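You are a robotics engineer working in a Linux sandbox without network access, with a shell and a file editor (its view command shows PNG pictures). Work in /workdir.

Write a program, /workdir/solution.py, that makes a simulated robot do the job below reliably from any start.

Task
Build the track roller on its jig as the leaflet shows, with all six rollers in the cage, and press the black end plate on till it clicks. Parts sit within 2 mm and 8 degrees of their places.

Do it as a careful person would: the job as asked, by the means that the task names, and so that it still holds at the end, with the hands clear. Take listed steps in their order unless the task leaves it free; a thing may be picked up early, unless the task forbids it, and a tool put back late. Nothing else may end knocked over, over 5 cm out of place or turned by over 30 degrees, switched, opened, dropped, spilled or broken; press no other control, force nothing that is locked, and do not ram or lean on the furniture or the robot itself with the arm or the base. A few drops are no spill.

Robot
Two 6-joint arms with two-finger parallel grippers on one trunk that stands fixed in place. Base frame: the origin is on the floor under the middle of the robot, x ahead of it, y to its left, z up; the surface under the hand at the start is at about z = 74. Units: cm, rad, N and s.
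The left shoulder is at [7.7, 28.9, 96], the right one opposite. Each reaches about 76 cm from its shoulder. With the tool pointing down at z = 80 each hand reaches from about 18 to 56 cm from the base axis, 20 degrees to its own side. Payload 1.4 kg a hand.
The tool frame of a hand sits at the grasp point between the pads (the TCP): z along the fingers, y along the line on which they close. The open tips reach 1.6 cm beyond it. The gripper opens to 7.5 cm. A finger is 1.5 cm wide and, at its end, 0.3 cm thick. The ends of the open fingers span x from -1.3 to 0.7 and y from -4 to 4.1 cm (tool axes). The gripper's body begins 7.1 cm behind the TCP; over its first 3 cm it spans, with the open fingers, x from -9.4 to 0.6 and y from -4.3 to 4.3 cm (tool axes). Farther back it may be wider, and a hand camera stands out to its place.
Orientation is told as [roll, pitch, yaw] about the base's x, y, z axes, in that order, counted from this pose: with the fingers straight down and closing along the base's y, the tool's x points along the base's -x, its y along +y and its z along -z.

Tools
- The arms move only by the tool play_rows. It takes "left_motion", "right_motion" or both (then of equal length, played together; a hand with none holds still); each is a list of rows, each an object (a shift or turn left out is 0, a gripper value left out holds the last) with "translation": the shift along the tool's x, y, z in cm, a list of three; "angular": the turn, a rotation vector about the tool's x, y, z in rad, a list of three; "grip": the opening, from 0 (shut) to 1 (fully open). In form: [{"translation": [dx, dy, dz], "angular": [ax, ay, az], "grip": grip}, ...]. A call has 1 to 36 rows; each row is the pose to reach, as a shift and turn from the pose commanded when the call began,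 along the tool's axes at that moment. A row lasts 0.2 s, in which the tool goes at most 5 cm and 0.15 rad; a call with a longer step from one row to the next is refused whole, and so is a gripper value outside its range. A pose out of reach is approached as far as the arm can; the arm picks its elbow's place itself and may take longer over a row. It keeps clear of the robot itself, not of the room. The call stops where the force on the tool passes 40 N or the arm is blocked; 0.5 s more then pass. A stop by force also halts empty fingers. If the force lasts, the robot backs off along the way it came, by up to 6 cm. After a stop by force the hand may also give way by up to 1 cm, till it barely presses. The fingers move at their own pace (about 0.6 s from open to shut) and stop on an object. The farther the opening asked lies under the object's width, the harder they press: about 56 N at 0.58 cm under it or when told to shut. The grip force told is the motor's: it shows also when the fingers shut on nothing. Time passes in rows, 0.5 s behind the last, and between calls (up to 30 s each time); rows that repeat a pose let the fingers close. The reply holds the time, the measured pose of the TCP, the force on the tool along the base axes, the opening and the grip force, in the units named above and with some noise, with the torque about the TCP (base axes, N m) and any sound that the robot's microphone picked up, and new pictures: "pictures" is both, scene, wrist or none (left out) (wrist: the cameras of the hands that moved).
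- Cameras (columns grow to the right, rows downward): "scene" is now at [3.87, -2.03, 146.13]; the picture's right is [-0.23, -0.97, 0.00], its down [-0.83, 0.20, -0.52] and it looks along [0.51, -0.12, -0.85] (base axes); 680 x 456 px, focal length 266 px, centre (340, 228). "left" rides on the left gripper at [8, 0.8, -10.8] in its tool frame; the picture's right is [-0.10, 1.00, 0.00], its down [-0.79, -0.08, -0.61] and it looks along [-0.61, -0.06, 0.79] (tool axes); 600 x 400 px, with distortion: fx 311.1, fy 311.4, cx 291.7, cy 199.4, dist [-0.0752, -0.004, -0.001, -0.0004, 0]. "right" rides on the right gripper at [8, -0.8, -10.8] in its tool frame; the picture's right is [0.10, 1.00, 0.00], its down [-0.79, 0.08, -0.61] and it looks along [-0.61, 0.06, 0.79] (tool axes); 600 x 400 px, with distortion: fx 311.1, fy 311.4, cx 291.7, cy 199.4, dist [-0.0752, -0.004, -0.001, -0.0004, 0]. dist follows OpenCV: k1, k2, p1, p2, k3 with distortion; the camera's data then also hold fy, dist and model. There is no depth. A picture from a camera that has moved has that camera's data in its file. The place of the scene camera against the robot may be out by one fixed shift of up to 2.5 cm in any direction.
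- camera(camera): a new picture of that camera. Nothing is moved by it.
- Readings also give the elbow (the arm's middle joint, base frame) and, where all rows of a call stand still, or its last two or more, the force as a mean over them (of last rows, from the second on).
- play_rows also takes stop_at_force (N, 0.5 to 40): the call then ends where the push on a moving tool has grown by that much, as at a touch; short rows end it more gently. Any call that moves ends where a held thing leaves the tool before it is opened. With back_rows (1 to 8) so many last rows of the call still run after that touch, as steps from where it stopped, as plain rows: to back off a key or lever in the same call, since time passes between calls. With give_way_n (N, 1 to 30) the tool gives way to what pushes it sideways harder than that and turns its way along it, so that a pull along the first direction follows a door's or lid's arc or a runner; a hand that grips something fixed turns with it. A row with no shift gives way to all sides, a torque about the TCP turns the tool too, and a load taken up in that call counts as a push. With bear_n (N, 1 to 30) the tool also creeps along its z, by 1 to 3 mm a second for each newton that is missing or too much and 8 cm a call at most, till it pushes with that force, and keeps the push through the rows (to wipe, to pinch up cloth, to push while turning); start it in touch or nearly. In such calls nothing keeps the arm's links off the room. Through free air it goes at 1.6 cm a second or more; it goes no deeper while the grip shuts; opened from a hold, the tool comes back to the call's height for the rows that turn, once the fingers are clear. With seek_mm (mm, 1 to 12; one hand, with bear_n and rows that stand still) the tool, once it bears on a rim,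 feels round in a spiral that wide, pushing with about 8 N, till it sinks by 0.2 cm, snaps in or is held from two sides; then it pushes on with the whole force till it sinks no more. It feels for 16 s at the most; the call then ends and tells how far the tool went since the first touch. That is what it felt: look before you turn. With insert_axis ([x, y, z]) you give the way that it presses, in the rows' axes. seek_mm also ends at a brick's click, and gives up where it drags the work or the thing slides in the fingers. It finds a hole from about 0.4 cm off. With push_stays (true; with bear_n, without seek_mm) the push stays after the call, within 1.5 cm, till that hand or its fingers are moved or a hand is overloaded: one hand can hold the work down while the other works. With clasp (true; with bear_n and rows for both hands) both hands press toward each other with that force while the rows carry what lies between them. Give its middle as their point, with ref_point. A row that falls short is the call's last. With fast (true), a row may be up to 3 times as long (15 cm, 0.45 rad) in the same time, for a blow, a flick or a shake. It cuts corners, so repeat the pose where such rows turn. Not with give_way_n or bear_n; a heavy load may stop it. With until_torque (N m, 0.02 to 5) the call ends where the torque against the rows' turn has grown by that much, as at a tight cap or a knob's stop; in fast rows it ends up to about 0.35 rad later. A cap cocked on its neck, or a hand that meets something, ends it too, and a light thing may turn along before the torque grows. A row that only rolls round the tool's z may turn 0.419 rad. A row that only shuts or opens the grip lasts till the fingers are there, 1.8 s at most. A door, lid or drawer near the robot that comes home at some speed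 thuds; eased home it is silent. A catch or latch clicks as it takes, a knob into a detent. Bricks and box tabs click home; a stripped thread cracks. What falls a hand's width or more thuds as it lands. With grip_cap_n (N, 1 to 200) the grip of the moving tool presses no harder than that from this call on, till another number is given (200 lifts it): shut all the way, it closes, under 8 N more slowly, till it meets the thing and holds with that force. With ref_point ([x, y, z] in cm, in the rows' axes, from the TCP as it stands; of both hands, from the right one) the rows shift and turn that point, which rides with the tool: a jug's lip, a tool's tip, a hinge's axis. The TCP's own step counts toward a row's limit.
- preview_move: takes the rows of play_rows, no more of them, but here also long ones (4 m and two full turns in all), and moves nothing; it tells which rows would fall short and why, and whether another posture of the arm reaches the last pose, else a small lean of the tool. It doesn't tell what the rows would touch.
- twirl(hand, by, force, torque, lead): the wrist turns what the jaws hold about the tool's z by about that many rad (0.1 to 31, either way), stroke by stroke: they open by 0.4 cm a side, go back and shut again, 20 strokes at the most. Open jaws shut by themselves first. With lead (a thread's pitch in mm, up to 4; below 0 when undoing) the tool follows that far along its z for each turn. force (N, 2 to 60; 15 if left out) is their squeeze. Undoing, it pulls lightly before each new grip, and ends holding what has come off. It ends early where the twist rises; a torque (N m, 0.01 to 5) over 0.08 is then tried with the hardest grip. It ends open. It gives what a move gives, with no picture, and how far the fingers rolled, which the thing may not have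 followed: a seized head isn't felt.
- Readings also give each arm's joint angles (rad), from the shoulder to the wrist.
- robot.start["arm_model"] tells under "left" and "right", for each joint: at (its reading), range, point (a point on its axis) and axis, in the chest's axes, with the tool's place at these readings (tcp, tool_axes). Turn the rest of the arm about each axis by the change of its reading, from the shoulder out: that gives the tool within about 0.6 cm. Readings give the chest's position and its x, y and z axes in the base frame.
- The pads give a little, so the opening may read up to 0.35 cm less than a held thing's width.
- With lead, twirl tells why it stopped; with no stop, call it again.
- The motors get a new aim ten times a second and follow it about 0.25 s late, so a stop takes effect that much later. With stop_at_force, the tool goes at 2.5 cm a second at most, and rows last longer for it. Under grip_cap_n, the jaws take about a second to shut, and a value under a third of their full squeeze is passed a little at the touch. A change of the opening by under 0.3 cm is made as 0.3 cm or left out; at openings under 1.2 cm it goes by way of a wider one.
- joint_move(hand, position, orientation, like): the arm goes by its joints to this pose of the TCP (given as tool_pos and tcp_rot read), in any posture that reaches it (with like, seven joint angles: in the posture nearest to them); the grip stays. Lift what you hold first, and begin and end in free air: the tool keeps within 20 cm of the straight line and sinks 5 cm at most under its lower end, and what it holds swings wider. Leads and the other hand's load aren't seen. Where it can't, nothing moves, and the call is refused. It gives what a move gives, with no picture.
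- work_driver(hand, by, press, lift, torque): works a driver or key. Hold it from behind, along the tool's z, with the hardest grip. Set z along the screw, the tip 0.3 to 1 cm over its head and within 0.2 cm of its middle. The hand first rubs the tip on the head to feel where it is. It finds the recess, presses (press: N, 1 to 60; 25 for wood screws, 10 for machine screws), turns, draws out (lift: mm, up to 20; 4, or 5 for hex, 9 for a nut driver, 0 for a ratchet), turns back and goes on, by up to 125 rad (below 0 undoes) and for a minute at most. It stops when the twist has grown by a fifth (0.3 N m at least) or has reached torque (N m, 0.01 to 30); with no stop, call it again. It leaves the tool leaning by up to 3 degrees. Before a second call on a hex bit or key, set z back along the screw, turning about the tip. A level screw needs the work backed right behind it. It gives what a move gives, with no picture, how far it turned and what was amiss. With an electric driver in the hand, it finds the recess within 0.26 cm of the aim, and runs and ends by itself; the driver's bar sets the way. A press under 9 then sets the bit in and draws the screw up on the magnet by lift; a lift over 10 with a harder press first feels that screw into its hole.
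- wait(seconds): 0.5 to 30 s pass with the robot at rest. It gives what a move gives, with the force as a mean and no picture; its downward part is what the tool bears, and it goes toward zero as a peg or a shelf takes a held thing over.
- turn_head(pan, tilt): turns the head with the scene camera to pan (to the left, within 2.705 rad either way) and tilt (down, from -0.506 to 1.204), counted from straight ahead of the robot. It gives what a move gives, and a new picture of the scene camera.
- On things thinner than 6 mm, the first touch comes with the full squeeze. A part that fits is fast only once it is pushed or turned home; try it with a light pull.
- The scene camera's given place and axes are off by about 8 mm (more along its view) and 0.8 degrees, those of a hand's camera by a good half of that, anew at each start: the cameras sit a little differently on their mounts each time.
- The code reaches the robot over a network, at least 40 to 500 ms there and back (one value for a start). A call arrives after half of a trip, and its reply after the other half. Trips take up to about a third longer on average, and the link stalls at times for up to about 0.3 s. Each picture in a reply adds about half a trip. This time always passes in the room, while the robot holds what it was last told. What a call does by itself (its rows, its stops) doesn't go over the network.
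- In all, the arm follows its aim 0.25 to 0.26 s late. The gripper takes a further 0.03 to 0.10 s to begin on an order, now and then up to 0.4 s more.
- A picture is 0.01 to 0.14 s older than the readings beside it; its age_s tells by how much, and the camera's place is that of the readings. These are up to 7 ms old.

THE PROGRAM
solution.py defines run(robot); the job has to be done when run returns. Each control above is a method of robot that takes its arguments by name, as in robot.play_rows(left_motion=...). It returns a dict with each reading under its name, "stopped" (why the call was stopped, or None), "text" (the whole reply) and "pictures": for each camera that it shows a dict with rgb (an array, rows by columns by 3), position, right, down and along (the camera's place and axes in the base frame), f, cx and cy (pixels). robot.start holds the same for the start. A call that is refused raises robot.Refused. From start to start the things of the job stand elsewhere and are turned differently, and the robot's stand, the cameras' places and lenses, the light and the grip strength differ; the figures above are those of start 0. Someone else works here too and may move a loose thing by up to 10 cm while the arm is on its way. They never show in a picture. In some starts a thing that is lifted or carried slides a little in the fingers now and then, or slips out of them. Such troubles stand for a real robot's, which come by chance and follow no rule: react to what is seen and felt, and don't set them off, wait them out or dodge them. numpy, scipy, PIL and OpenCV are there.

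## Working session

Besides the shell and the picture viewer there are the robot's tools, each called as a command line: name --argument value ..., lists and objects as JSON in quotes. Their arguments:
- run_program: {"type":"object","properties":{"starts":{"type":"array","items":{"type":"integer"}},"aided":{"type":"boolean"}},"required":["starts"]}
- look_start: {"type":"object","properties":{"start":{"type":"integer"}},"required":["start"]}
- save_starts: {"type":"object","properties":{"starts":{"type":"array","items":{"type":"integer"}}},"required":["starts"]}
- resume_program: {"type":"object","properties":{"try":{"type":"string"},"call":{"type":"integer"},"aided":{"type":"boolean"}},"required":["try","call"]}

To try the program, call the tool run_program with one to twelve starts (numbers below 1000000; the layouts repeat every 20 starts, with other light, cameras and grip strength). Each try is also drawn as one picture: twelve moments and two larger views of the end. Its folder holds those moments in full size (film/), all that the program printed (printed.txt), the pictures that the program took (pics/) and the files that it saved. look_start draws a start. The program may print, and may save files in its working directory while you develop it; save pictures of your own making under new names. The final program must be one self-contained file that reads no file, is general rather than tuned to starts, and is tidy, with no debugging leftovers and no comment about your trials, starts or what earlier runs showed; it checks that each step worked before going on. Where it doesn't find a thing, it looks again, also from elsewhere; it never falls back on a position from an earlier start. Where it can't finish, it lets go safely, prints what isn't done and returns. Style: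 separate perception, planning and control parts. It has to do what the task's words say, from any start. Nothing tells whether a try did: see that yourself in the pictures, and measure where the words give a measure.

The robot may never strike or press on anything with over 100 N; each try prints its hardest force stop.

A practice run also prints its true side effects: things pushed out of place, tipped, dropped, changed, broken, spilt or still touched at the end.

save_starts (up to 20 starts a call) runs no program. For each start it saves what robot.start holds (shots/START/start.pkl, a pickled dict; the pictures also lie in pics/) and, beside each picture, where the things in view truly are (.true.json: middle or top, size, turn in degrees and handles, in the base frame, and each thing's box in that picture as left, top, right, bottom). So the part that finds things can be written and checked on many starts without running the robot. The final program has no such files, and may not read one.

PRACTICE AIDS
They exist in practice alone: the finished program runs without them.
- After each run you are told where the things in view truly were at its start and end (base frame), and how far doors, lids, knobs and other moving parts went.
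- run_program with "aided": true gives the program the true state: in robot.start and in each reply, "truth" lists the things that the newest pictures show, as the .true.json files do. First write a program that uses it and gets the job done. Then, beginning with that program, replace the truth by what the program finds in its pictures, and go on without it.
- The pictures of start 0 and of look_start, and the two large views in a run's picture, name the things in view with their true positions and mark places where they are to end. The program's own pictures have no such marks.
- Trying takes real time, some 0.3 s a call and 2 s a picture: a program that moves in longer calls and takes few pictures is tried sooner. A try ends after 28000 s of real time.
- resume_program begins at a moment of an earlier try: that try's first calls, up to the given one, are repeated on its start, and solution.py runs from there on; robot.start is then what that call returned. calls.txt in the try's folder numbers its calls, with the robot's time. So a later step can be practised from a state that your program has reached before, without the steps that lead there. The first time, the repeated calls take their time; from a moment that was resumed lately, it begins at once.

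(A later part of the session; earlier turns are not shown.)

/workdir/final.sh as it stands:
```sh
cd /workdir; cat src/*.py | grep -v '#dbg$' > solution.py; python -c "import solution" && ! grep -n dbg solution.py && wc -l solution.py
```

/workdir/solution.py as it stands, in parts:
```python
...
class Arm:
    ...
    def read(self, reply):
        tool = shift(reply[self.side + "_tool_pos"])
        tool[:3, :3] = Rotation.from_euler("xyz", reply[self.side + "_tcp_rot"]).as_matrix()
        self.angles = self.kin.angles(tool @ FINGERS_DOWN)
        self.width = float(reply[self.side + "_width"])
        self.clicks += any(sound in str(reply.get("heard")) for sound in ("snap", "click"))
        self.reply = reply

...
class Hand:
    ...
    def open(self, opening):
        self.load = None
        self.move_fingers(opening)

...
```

```bash
cd /workdir; cat src/h_job.py
```

```text
class Mover:
    """Gets the hands about. One works at a time, while the other is parked."""

    def __init__(self, hands, bench):
        self.hands, self.bench, self.hand = hands, bench, None
        self.planner = Planner(bench, {side: hand.model for side, hand in hands.items()})

    @property
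    def side(self):
        return self.hand and self.hand.side

    def use(self, side):
        if side != self.side:
            self.park()
            self.hand = self.hands[side]
        return self.hand

    def park(self):
        if self.hand:
            self.go(self.hand.rest)
            self.hand = None

    def go(self, angles):
        hand = self.hand
        hand.follow(self.planner.route(hand.side, hand.arm.goal, angles, hand.arm.width, hand.load))

    def approach(self, tool, opening=None):
        """Travels to a pose and comes down into it, with the fingers set to opening if given."""
        self.go(self.hand.above(self.hand.angles(tool)))
        if opening is not None:
            self.hand.open(opening)
        self.hand.enter(tool)

    def poise(self, side, tool, height, opening):
        """Brings a hand down into a pose, after checking on its place from a height above it."""
        hand, above = self.use(side), shift(height * Z) @ tool
        self.approach(above, opening)
        self.look()
        hand.settle(above, 0.08)
        hand.stroke(tool)
        return hand

    def look(self):
        """A view from where the hand is. If it shows the jig, the arm's model learns from it."""
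        hand = self.hand
        picture = hand.picture()
        fit = sight_jig(hand.view(picture), self.bench, bodies([hand.carried] if hand.load else []))
        if fit and fit.seen > 0.45 and fit.support > 0.7:
            hand.model.learn(picture[1], self.bench.jig, fit)
        return hand.view(picture)

    def look_at(self, point, reach=0.0, without=None, avoid=()):
        """A steep, close view of a point, not from the places in avoid; None if out of reach."""
        side, tool = self.planner.viewpoint(point, reach, self.side, without, avoid)
        if side is None:
            return None
        self.use(side)
        self.approach(tool, FULL_OPENING)
        return self.look()


# ======================================================================================
# Control: looking for things
# ======================================================================================


class Stuck(Exception):
    """The job can't go on."""


class Head:
    """The head camera. Its first sight of the jig sets the room's frame."""

    AIMS = ((0.0, 1.1), (0.3, 1.0), (-0.3, 1.0), (0.0, 0.9))

    def __init__(self, robot):
        self.robot, self.error = robot, np.eye(4)

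    def view(self, pan, tilt):
        picture = self.robot.turn_head(pan=pan, tilt=tilt)["pictures"]["scene"]
        return View(picture, self.error @ stated_pose(picture))

    def first_look(self):
        """The bench, as the first view that has the jig in it shows it."""
        for aim in self.AIMS:
            view = self.view(*aim)
            seen = find_jig(view)
            if seen is not None:
                seen = seen @ turn(2, np.pi * (seen[0, 0] < 0))
                jig = upright(np.r_[place_of(seen)[:2], TABLE], heading_of(seen))
                self.error = jig @ invert(seen)
                view.pose = self.error @ view.pose
                return Bench(view, jig)
        raise Stuck("the jig is not to be seen")


class Scout:
    """Finds the parts on the bench, and checks those on the jig."""

    def __init__(self, head, mover):
        self.head, self.mover, self.bench = head, mover, mover.bench
        self.rng = np.random.default_rng(0)

    def tour(self, side, count):
        """Pictures of the jig from all round."""
        hand, pictures = self.mover.use(side), []
        hand.open(FULL_OPENING)
        for tool in self.mover.planner.tour(side, count, self.rng):
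            self.mover.approach(tool)
            pictures.append(hand.picture())
        return pictures

    def calibrate(self, side):
        """Learns where a hand truly is from a tour round the jig. Gives the tour's views."""
        hand, jig, pictures = self.mover.hands[side], self.bench.jig, []
        for _ in range(3):
            pictures += self.tour(side, 10)
            mount = find_fingers([picture for picture, _, _ in pictures], hand.model.bare_mount)
            if mount is not None:
                break
        else:
            raise Stuck(f"the {side} camera doesn't show its fingers")
        hand.model.bare_mount = mount
        for picture in pictures:
            fit = sight_jig_roughly(hand.view(picture), jig, anywhere=not hand.model.sights)
            if fit:
                hand.model.learn(picture[1], jig, fit)
        dbg('calibrated', side, len(hand.model.sights), np.std([step_between(jig, hand.model.camera(q) @ s) for q, s, w in hand.model.sights], 0) * [10, 10, 10, 57, 57, 57]) #dbg
        if len(hand.model.sights) < 5:
            raise Stuck(f"the {side} camera doesn't show the jig")
        return [hand.view(picture) for picture in pictures]

    def examine(self, thing):
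        """Looks at a suspected part from close by. Gives the part, or None if it isn't there.
        Beyond the bay, other jobs' things may pass for a roller. And a part that couldn't be
        taken may only seem to stand upright."""
        bench = self.bench
        view = self.mover.look_at(thing.foot + thing.kind.height * Z,
                                  without=thing, avoid=bench.vain_looks(thing))
        bench.forget(thing)
        if view is None:
            return None
        found = recognise(view, bench, thing, 2.0)
        if found and found.part is ROLLER and bench.beyond_bay(found.foot) > 1.5:
            found = self.pinpoint(found.as_part) and found
        if found and found.kind is not FALLEN_ROLLER and bench.failures_at(found.foot) > 1:
            closer = self.pinpoint(found)
            if closer and closer.askew and (found.kind is not ROLLER or lean_of(closer.pose) > 0.3):
                return closer
        if found:
            bench.confirm(found)
        else:
            bench.refuted.append((thing, view.eye))
        bench.review(view, thing.foot)
        return found

    def survey_from_head(self, aims):
        self.mover.park()
        for aim in aims:
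            self.bench.survey(TopView([self.head.view(*aim)], (44, 0), 48))

    def searches(self):
        """Searches ever more thoroughly. Yields how good a suspect is then worth a look."""
        yield 0.5
        self.survey_from_head(Head.AIMS[:1])
        yield 0.35
        for point in self.mover.planner.sweep():
            view = self.mover.look_at(point)
            if view:
                self.bench.survey(TopView([view], point, 18))
                yield 0.4
        for side, hand in self.mover.hands.items():
            self.bench.survey_jig([hand.view(picture) for picture in self.tour(side, 8)])
            yield 0.35
        self.survey_from_head(Head.AIMS[1:3])
        yield from (0.25, 0.15, 0.08)

    def find(self, kind):
        """A loose part of the kind, seen from close by."""
        found = self.trace()
        if found and (found.askew or found.part is kind):
            return found
        for least in self.searches():
            for _ in range(4):
                things = self.bench.likeliest(kind)
                found = things and self.bench.credit(things[0]) > least and self.examine(things[0])
                if found:
                    return found
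        axis, further = self.bench.axis, [] if kind is ROLLER else self.mover.planner.sweep()
        for point in sorted(further + [axis], key=partial(apart, axis)):
            found = self.rummage(kind, point)
            if found:
                return found
        raise Stuck(f"no {kind.name} is to be found")

    def trace(self):
        """Looks for the lost part where it left the fingers. Gives it, or None."""
        bench = self.bench
        lost, bench.lost = bench.lost, None
        if lost is None:
            return None
        if apart(lost.middle, bench.axis) < 6:
            return self.rummage(lost.part, bench.axis)
        return (self.examine(Thing(lost.part, upright(bench.ground(lost.middle))))
                or self.rummage(lost.part, lost.middle))

    def rummage(self, kind, point):
        """A part that lies in whatever way near the point, or None."""
        bench, search = self.bench, self.search_round(kind, point, 7 if kind is ROLLER else 11)
        for _ in range(4 if search else 0):
            guess, found = search.best(), None
            if guess.score < 0.03:
                break
            ground = bench.ground(guess.middle)
            flat = guess.middle[2] - ground[2] < kind.height / 2 + 0.3
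            if flat and (kind is ROLLER or lean_of(guess.pose) < 0.3):
                found = self.examine(Thing(kind, upright(ground)))
            if found is None and (kind is ROLLER or guess.askew or not flat):
                found = self.pinpoint(guess)
            if found and bench.failures_at(found.foot) < 3:
                return found
        return None

    def pinpoint(self, guess):
        """The part that close views from all round show about where the guess has it, or None."""
        search = self.search_round(guess.kind, guess.middle, 1.2)
        found = search and search.best()
        return found if found and found.score > 0.1 else None

    def search_round(self, kind, point, reach):
        views = list(self.views_round(point, 4, reach))
        dbg(search=dict(kind=kind.name, point=point, reach=reach, poses=[v.pose for v in views], jig=self.bench.jig, block=self.bench.block, built=[(t.kind.name, t.pose) for t in self.bench.built])) #dbg
        return Rummage(views, self.bench, kind, point, reach) if views else None

    def views_round(self, point, count, reach=0.0, tied=False):
        """Steep views of a point from different sides, tied to the jig where they show it.
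        tied: leave out the others."""
        bench, eyes = self.bench, []
        for _ in range(count):
            view = self.mover.look_at(np.r_[point[:2], TABLE + 5], reach, avoid=eyes)
            if view is None:
                return
            eyes.append(view.eye)
            jig = sight_jig(view, bench)
            if jig:
                view.pose = bench.jig @ invert(jig.pose) @ view.pose
                if not bench.missing(TYRE):
                    bench.turn_cage(sight_cage(view, bench.jig, bench))
            if jig or not tied:
                yield view

    def inspect(self, kind):
        """The part that is on the jig at or over one of its seats, or None. That a roller
        stands proud has to show in two views."""
        amiss = []
        for view in self.views_round(self.bench.axis, 3, tied=True):
            seats = self.bench.seats(kind)
            found = sight_work(view, self.bench, kind, seats)
            if found and is_seated(found, seats):
                return found
            amiss += [found] if found else []
        twice = [thing for thing in amiss
                 if sum(apart(thing.foot, other.foot) < 0.4 for other in amiss) > 1]
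        return next(iter(twice if kind is ROLLER else amiss), None)

    def recount(self):
        """Notes exactly where the rollers stand, and strikes out those not seen to be seated."""
        bench, views = self.bench, list(self.views_round(self.bench.axis, 3, tied=True))
        for roller in bench.rollers:
            pose = sight_seated_roller(views, bench, roller)
            if pose is None:
                bench.built.remove(roller)
                bench.lost = roller
            else:
                roller.pose = pose


# ======================================================================================
# Control: handling parts
# ======================================================================================


class Handler:
    """Takes parts, puts them down, fits them on the jig and presses them home."""

    def __init__(self, mover):
        self.mover, self.bench = mover, mover.bench

    @property
    def hand(self):
        return self.mover.hand

    def aim_at(self, thing, tilt):
        """Brings the open fingers over a part, by sight. Gives the pose for gripping it, and
        the fingers' offset from there."""
        hand, kind, known = self.hand, thing.kind, thing.foot
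        grasp = grasp_pose(kind, known, heading_of(thing.pose), tilt)
        above = (kind.height - kind.grip_height + 0.9) * way_up(grasp)
        self.mover.approach(shift(above) @ grasp, kind.opening)
        for attempt in range(4):
            view = hand.view() if attempt else self.mover.look()
            pose = relocate(view, self.bench, thing)
            if pose is None:
                self.bench.failures.append(known)
                raise Mishap(f"the {kind.name} is no longer there")
            thing.pose = triangulate(view, pose, known)
            grasp = grasp_pose(kind, thing.foot, heading_of(thing.pose), tilt)
            dbg('  off', 10 * (place_of(hand.tool) - place_of(grasp) - above)) #dbg
            if apart(place_of(hand.tool), place_of(grasp) + above) < 0.1 + 0.03 * attempt:
                break
            hand.settle(shift(above) @ grasp, 0.07)
        return grasp, above

    def take(self, thing, move):
        """Grips a part, notes how it sits in the fingers, and lifts it."""
        hand, kind, (yaw, tilt) = self.mover.use(move.side), thing.kind, move.take
        dbg('TAKE', kind.name, thing.foot, move.side, round(move.cost, 1), np.degrees(move.take), np.degrees(move.put)) #dbg
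        thing.pose = upright(thing.foot, yaw)
        grasp, above = self.aim_at(thing, tilt)
        hand.stroke(grasp, slant=above * (1, 1, 0))
        hand.move_fingers(0)
        dbg('  shut', hand.arm.width, 10 * (place_of(hand.tool) - place_of(grasp))) #dbg
        if not -0.45 < hand.arm.width - kind.grip_width < 0.25:
            hand.open(kind.opening)
            self.bench.failures.append(thing.foot)
            raise Mishap(f"the fingers missed the {kind.name}")
        hand.load = Thing(kind, invert(hand.tool) @ thing.pose)
        hand.load.pose[1, 3] = 0
        if kind is not FALLEN_ROLLER:
            self.note_load(hand.view(), False)
        self.bench.forget(thing)
        self.bench.lost = None
        hand.rise(kind.height + 0.5)

    def note_load(self, view, loose):
        """Notes how the view shows the held part to sit in the fingers. Tells whether it does."""
        hand = self.hand
        pose = sight_load(view, hand.load.kind, hand.carried.pose, loose, bodies(self.bench.built))
        if pose is not None:
            hand.load.pose = invert(hand.tool) @ pose
        return pose is not None

    def set_down(self, move):
        """Puts the held part on the table, standing it up if the move is meant to."""
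< truncated lines 347-398 >
...self.mover.planner.unloading(hand.side, hand.load)
        if tool is None:
            raise Stuck(f"there is no room for the {kind.name}")
        self.mover.approach(shift(1.0 * Z) @ tool)
        hand.stroke(shift(-0.1 * Z) @ tool, 0.2)
        self.bench.lost = hand.carried
        dbg('  unload', np.degrees(lean_of(hand.carried.pose)), hand.carried.middle) #dbg
        hand.view() #dbg
        hand.open(rescue_opening(kind))
        hand.rise(2 * kind.radius + 1.0)

    def align(self, goal, loose):
        """Brings the held part just above the work, by sight. Gives the tool's pose with
        the part at the goal."""
        hand, bench, kind = self.hand, self.bench, self.hand.load.kind
        above = (TABLE + kind.entry + 0.55 - goal[2, 3]) * Z
        margin = 0.9 if kind is ROLLER else 0.3
        self.mover.approach(shift(above + margin * Z) @ goal @ invert(hand.load.pose))
        turned, seen = 0.0, False
        for attempt in range(6):
            view = hand.view() if attempt or not loose else self.mover.look()
            seen |= self.note_load(view, loose and not seen)
            if attempt > 1 and not seen:
                raise Mishap(f"the {kind.name} sits awry in the fingers")
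            jig = sight_jig(view, bench, bodies([hand.carried]))
            frame = jig.pose if jig else bench.jig
            if kind is ROLLER:
                turned = sight_cage(view, frame, bench, bodies([hand.carried])) or turned
                tyre = sight_tyre(view, frame, bodies([hand.carried, bench.built[0]]))
                frame = shift((0.4 if jig else 1.0) * tyre) @ frame
            wanted = frame @ turn(2, turned) @ invert(bench.jig) @ goal
            tool = wanted @ invert(hand.load.pose)
            off = place_of(invert(wanted) @ hand.carried.pose)
            dbg('  off', 10 * off) #dbg
            if attempt and seen and np.hypot(*off[:2]) < 0.04 + 0.015 * attempt:
                break
            hand.settle(shift(frame[:3, :3] @ above) @ tool)
        return tool

    def lower(self, tool):
        """Lowers the held part into the work, a little at a time. Tells whether it went in."""
        hand, kind = self.hand, self.hand.load.kind
        depth = kind.entry - kind.seat - kind.fall
        for height in np.r_[np.arange(depth - 0.7, 0.3, -1.1), 0]:
            hand.stroke(shift(height * Z) @ tool)
            short = place_of(hand.tool) - place_of(tool) - height * Z
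            dbg('  in', height, 10 * short, hand.arm.reply[hand.side + '_contact_force']) #dbg
            allowed = 0.5 if height else 0.28 if kind is ROLLER else 0.65
            if short[2] > allowed or np.hypot(*short[:2]) > 0.45:
                return False
        return True

    def feel_height(self):
        """Tells by sight how far a roller that was held up is above the rim. If it rests on
        the rim, that shows how far along the line of sight it sits in the fingers."""
        hand = self.hand
        view = hand.view()
        self.note_load(view, False)
        jig = sight_jig(view, self.bench, bodies([hand.carried]))
        if jig is None:
            return 0.0
        pose = hand.carried.pose
        foot = place_of(invert(jig.pose) @ pose)
        gap = foot[2] - (ROLLER.entry - 0.04)
        dbg('  felt', 10 * gap, foot) #dbg
        if -0.2 < gap < 0.6:
            sight = carry(pose, ROLLER.height * Z) - view.eye
            hand.load.pose = invert(hand.tool) @ shift(-gap * sight / sight[2]) @ pose
        return gap if np.hypot(*foot[:2]) < TYRE.radius else 0.0

    def let_go(self):
        """Opens the fingers. Tells whether the part is down: a roller that hasn't dropped into
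        its pocket is caught again."""
        hand, part = self.hand, self.hand.carried
        self.bench.lost = part
        hand.open(release_opening(part.kind))
        if part.kind is ROLLER:
            hand.rise(0.35)
            hand.move_fingers(0)
            dbg('  caught', hand.arm.width, 10 * (place_of(hand.tool)[2] - TABLE)) #dbg
            if hand.arm.width > ROLLER.grip_width - 0.4:
                hand.load = Thing(ROLLER, invert(hand.tool) @ part.pose)
        return hand.load is None

    def insert(self, move):
        """Fits the held part on the jig and lets go of it."""
        hand, kind, loose = self.hand, self.hand.load.kind, True
        for offset in ((0, 0), (0, 0), (0.1, 0), (-0.1, 0), (0, 0.12), (0, -0.12)):
            goal = upright(place_of(move.goal), move.put[0]) @ shift([*offset, 0])
            loose = (self.lower(self.align(goal, loose))
                     or kind is ROLLER and self.feel_height() < -0.4)
            if loose and self.let_go():
                hand.rise(3.0)
                return
            hand.rise(TABLE + kind.entry + 1.5 - (hand.aim @ hand.load.pose)[2, 3])
        raise Mishap(f"the {kind.name} doesn't go in")

    def turn_work(self, angle):
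        """Turns the race by its neck, and with it all that stands on its flange."""
        side, tool = self.mover.planner.over_work(TYRE.seat + TYRE.height + 0.25, WORK_OPENING,
                                                  self.mover.side, angle)
        if side is None:
            return
        hand = self.mover.poise(side, tool, 1.3, WORK_OPENING)
        hand.move_fingers(0)
        dbg('TURN', np.degrees(angle), hand.arm.width, 10 * (place_of(hand.tool) - place_of(tool))) #dbg
        hand.follow(list(hand.angles(tool @ turn(2, np.linspace(0, -angle, 12)))), 0.0)
        dbg('  turned', 10 * (place_of(hand.tool) - place_of(tool)), hand.arm.reply[hand.side + '_contact_force']) #dbg
        hand.open(WORK_OPENING)
        self.bench.turn_cage(angle)
        hand.rise(2.5)

    def centre_tyre(self, roller):
        """Gently pinches the tyre toward the middle, so that it pushes in a roller that is out."""
        line = unit((roller.foot - self.bench.axis) * (X + Y))
        side, tool = self.mover.planner.over_work(TYRE.seat + TYRE.waist, TYRE.opening,
                                                  self.mover.side, line=line)
        if side is None:
            return
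        hand = self.mover.poise(side, shift(-0.1 * line) @ tool, 1.8, TYRE.opening)
        hand.move_fingers(0, grip_cap_n=5)
        dbg('CENTRE', hand.arm.width, np.degrees(np.arcsin(tool[:3, 0] @ line)), 10 * (place_of(hand.tool) - place_of(tool)) @ line) #dbg
        hand.move_fingers(TYRE.opening, grip_cap_n=200)
        hand.rise(3.0)

    def press(self, force):
        """Presses the end plate down with the fingertips."""
        side, tool = self.mover.planner.over_work(END_PLATE.seat + END_PLATE.height, WORK_OPENING,
                                                  self.mover.side)
        if side is None:
            raise Stuck("the end plate can't be reached from above")
        hand = self.mover.poise(side, tool, 1.3, WORK_OPENING)
        dbg('  touch', 10 * (place_of(hand.tool) - place_of(tool)), hand.arm.reply[hand.side + '_contact_force']) #dbg
        hand.arm.press(force, 2.0)

    def free_hand(self):
        """After a mishap: lifts the hand clear, and puts down what it still holds."""
        hand = self.hand
        if hand is None:
            return
        if hand.load and not hand.holds:
            self.bench.lost, hand.load = hand.carried, None
        hand.rise(2.5)
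        if hand.load:
            self.unload()


# ======================================================================================
# The job
# ======================================================================================


class Job:
    """The leaflet's steps, each checked, and tried again if it went wrong."""

    def __init__(self, robot):
        hands = {side: Hand(robot, side) for side in ("right", "left")}
        for hand in hands.values():
            hand.follow(hand.arm.rows_between(hand.arm.goal, hand.rest, 2.5))
        head = Head(robot)
        self.bench = head.first_look()
        self.mover = Mover(hands, self.bench)
        self.planner = self.mover.planner
        self.scout, self.handler = Scout(head, self.mover), Handler(self.mover)
        self.clicks_before = self.corrections = 0

    def persist(self, step, *arguments):
        """Repeats a step until it tells that it is done."""
        trouble = None
        for _ in range(12):
            try:
                if trouble:
                    self.handler.free_hand()
                trouble = None
                if step(*arguments):
                    return
            except Mishap as mishap:
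                trouble = mishap
                if self.mover.hand:
                    self.planner.failures[self.mover.side].append(self.mover.hand.errand)
                dbg('MISHAP', mishap) #dbg
        raise Stuck(trouble or "a step keeps on failing")

    def calibrate(self):
        views = [view for side in self.mover.hands for view in self.scout.calibrate(side)[::2]]
        self.bench.survey_jig(views)
        return True

    def put_aside(self, thing, hemmed_in=()):
        """Moves a part to where it is easier to take, and stands it up if it has fallen. If
        no usual grip will do, other remedies take turns."""
        bench, handler = self.bench, self.handler
        failures, move = bench.failures_at(thing.foot), Move(np.inf)
        if thing.askew:
            bench.lost = thing
        elif failures < 4:
            if thing.kind is FALLEN_ROLLER:
                move = self.planner.righting(thing)
            if move.cost > Planner.TOO_COSTLY:
                move = self.planner.relay(thing, self.mover.side)
        if move.side:
            handler.take(thing, move)
            handler.set_down(move)
            return
        bench.failures.append(thing.foot)
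        remedies = [partial(self.make_room, hemmed_in=hemmed_in), handler.rescue, handler.shove]
        first = failures // 2 + thing.as_part.askew
        if not any(remedies[(first + k) % 3](thing) for k in range(3)):
            raise Mishap(f"the {thing.kind.name} is out of reach")

    def make_room(self, thing, hemmed_in):
        """Puts aside the nearest neighbour of a part, but none of those that are hemmed in
        themselves. Tells whether there is one."""
        hemmed_in += (thing,)
        gaps = {other: apart(other.foot, thing.foot) - thing.kind.radius - other.kind.radius
                for other in self.bench.obstacles() if other not in hemmed_in}
        if min(gaps.values(), default=np.inf) > 5:
            return False
        found = self.scout.examine(min(gaps, key=gaps.get))
        if found:
            self.put_aside(found, hemmed_in)
        return True

    def clear_jig(self):
        """Moves away a roller that is in the way of the work. Done when there is none."""
        found = self.scout.trace()
        if found and found.askew:
            self.put_aside(found)
            return False
        for thing in self.bench.loose:
            near = apart(thing.foot, self.bench.axis) < 7.5
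            if near and thing.part is ROLLER and self.bench.credit(thing) > 0.45:
                found = self.scout.examine(thing)
                if found:
                    self.put_aside(found)
                return False
        return True

    def mount(self, kind):
        """Brings a part a step nearer to its seat. Done when it is seen to sit there."""
        bench, thing = self.bench, None
        if bench.lost and apart(bench.lost.middle, bench.axis) < 6:
            thing = self.scout.inspect(kind)
            if thing and is_seated(thing, bench.seats(kind)):
                bench.build_in(thing)
                return True
            if thing:
                bench.confirm(thing)
        thing = thing or self.scout.find(kind)
        move = self.planner.mounting(thing, self.mover.side)
        if move.cost > Planner.TOO_COSTLY:
            self.put_aside(thing)
        else:
            self.handler.take(thing, move)
            self.handler.insert(move)
        return False

    def fill_cage(self):
        """Done when a last look shows a roller in every pocket, and none of them far off."""
        while self.bench.missing(ROLLER):
            self.persist(self.mount, ROLLER)
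        self.scout.recount()
        return not self.bench.missing(ROLLER) and self.true_up()

    def true_up(self):
        """Turns the work or centres the tyre, if the rollers' play has taken one off its place.
        Tells whether there is nothing more to do."""
        bench, angles = self.bench, np.radians(np.arange(-30, 30, 0.5))
        misses = bench.roller_misses()
        turned = abs(cage_turn(bench.cage.pose, bench.seats(CAGE)[0])) > 0.08
        dbg('MISSES', 10 * misses, 57.3 * cage_turn(bench.cage.pose, bench.seats(CAGE)[0])) #dbg
        if self.corrections == 4 or (misses.max() < ROLLER_TOLERANCE and not turned):
            return True
        self.corrections += 1
        least, angle = min((bench.roller_misses(angle).max(), angle) for angle in angles)
        if turned or least < misses.max() - 0.03:
            self.handler.turn_work(angle)
        else:
            self.handler.centre_tyre(bench.rollers[misses.argmax()])
        return False

    def press_home(self):
        """Done when the end plate has clicked and is seen in its seat."""
        for _ in range(3):
            self.handler.press(PRESS_FORCE)
            if self.clicks() > self.clicks_before:
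                plate = self.scout.inspect(END_PLATE)
                if plate and is_seated(plate, self.bench.seats(END_PLATE)):
                    return True
                raise Stuck("the end plate isn't in its seat")
        raise Stuck("the end plate doesn't click")

    def clicks(self):
        return sum(hand.arm.clicks for hand in self.mover.hands.values())

    def build(self):
        self.persist(self.calibrate)
        self.persist(self.clear_jig)
        for kind in (RACE, CAGE, TYRE):
            self.persist(self.mount, kind)
        self.persist(self.fill_cage)
        self.clicks_before = self.clicks()
        self.persist(self.mount, END_PLATE)
        self.persist(self.press_home)

    def withdraw(self):
        """Puts down what is held and takes the hands away from the work."""
        self.handler.free_hand()
        self.mover.park()
        return True

    def undone(self):
        missing = [f"{self.bench.missing(kind)} x {kind.name}"
                   for kind in PARTS if self.bench.missing(kind)]
        if missing:
            return "not fitted: " + ", ".join(missing)
        return "the end plate is not pressed home"


def run(robot):
    try:
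        job = Job(robot)
    except (Stuck, Mishap) as trouble:
        print(f"Nothing is done: {trouble}.")
        return
    try:
        job.build()
        print("The track roller is built.")
    except Stuck as trouble:
        print(f"Not done: {trouble}; {job.undone()}.")
    try:
        job.persist(job.withdraw)
    except Stuck as trouble:
        print(f"The hands are not clear: {trouble}.")
```

```bash
cd /workdir; tar czf bak/src_$(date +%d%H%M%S).tgz src; python wrapfmt.py; sh final.sh; awk 'length>100' solution.py; grep -n 'dbg\|truth\|open(\"\|pickle' solution.py | head; wc solution.py; python -m pyflakes solution.py 2>&1 | head; python -c "import ast;ast.parse(open('solution.py').read())"; sed -n 1,60p solution.py
```

```text
2966 solution.py
  2966  16240 139891 solution.py
python3.13: No module named pyflakes
"""Builds the track roller on its jig: race, cage, tyre, six rollers, end plate.

Lengths are in cm and angles in rad. Poses are 4 x 4 matrices. The room's frame is
the base frame, tied to the jig, so that both arms and all cameras agree on it.
"""
from copy import copy
from dataclasses import dataclass
from functools import cached_property, partial
from itertools import product

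import cv2
import numpy as np
from scipy import ndimage
from scipy.optimize import least_squares
from scipy.spatial.transform import Rotation

# ======================================================================================
# Geometry
# ======================================================================================

X, Y, Z = np.eye(3)
TABLE = 74.0
FINGERS_DOWN = np.diag([-1.0, 1.0, -1.0, 1.0])


def shift(offset):
    """The pose(s) that shift by offset."""
    offset = np.asarray(offset, float)
    pose = np.zeros(offset.shape[:-1] + (4, 4)) + np.eye(4)
    pose[..., :3, 3] = offset
    return pose


def turn(axis, angle):
    """The pose(s) that turn about coordinate axis 0, 1 or 2."""
    angle = np.asarray(angle, float)
    pose = np.zeros(angle.shape + (4, 4)) + np.eye(4)
    i, j = (axis + 1) % 3, (axis + 2) % 3
    pose[..., i, i] = pose[..., j, j] = np.cos(angle)
    pose[..., j, i] = np.sin(angle)
    pose[..., i, j] = -np.sin(angle)
    return pose


def nudge(step):
    """The pose made of a shift, step[:3], and a rotation vector, step[3:]."""
    pose = shift(step[:3])
    pose[:3, :3] = cv2.Rodrigues(np.array(step[3:], float))[0]
    return pose


def swivel(point, rotation):
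    """The pose that turns about a point."""
    return shift(point) @ rotation @ shift(-point)


def step_between(start, end):
    """The step for which start @ nudge(step) is end."""
    change = invert(start) @ end
    return np.r_[change[:3, 3], Rotation.from_matrix(change[:3, :3]).as_rotvec()]grep: warning: stray \ before "
```

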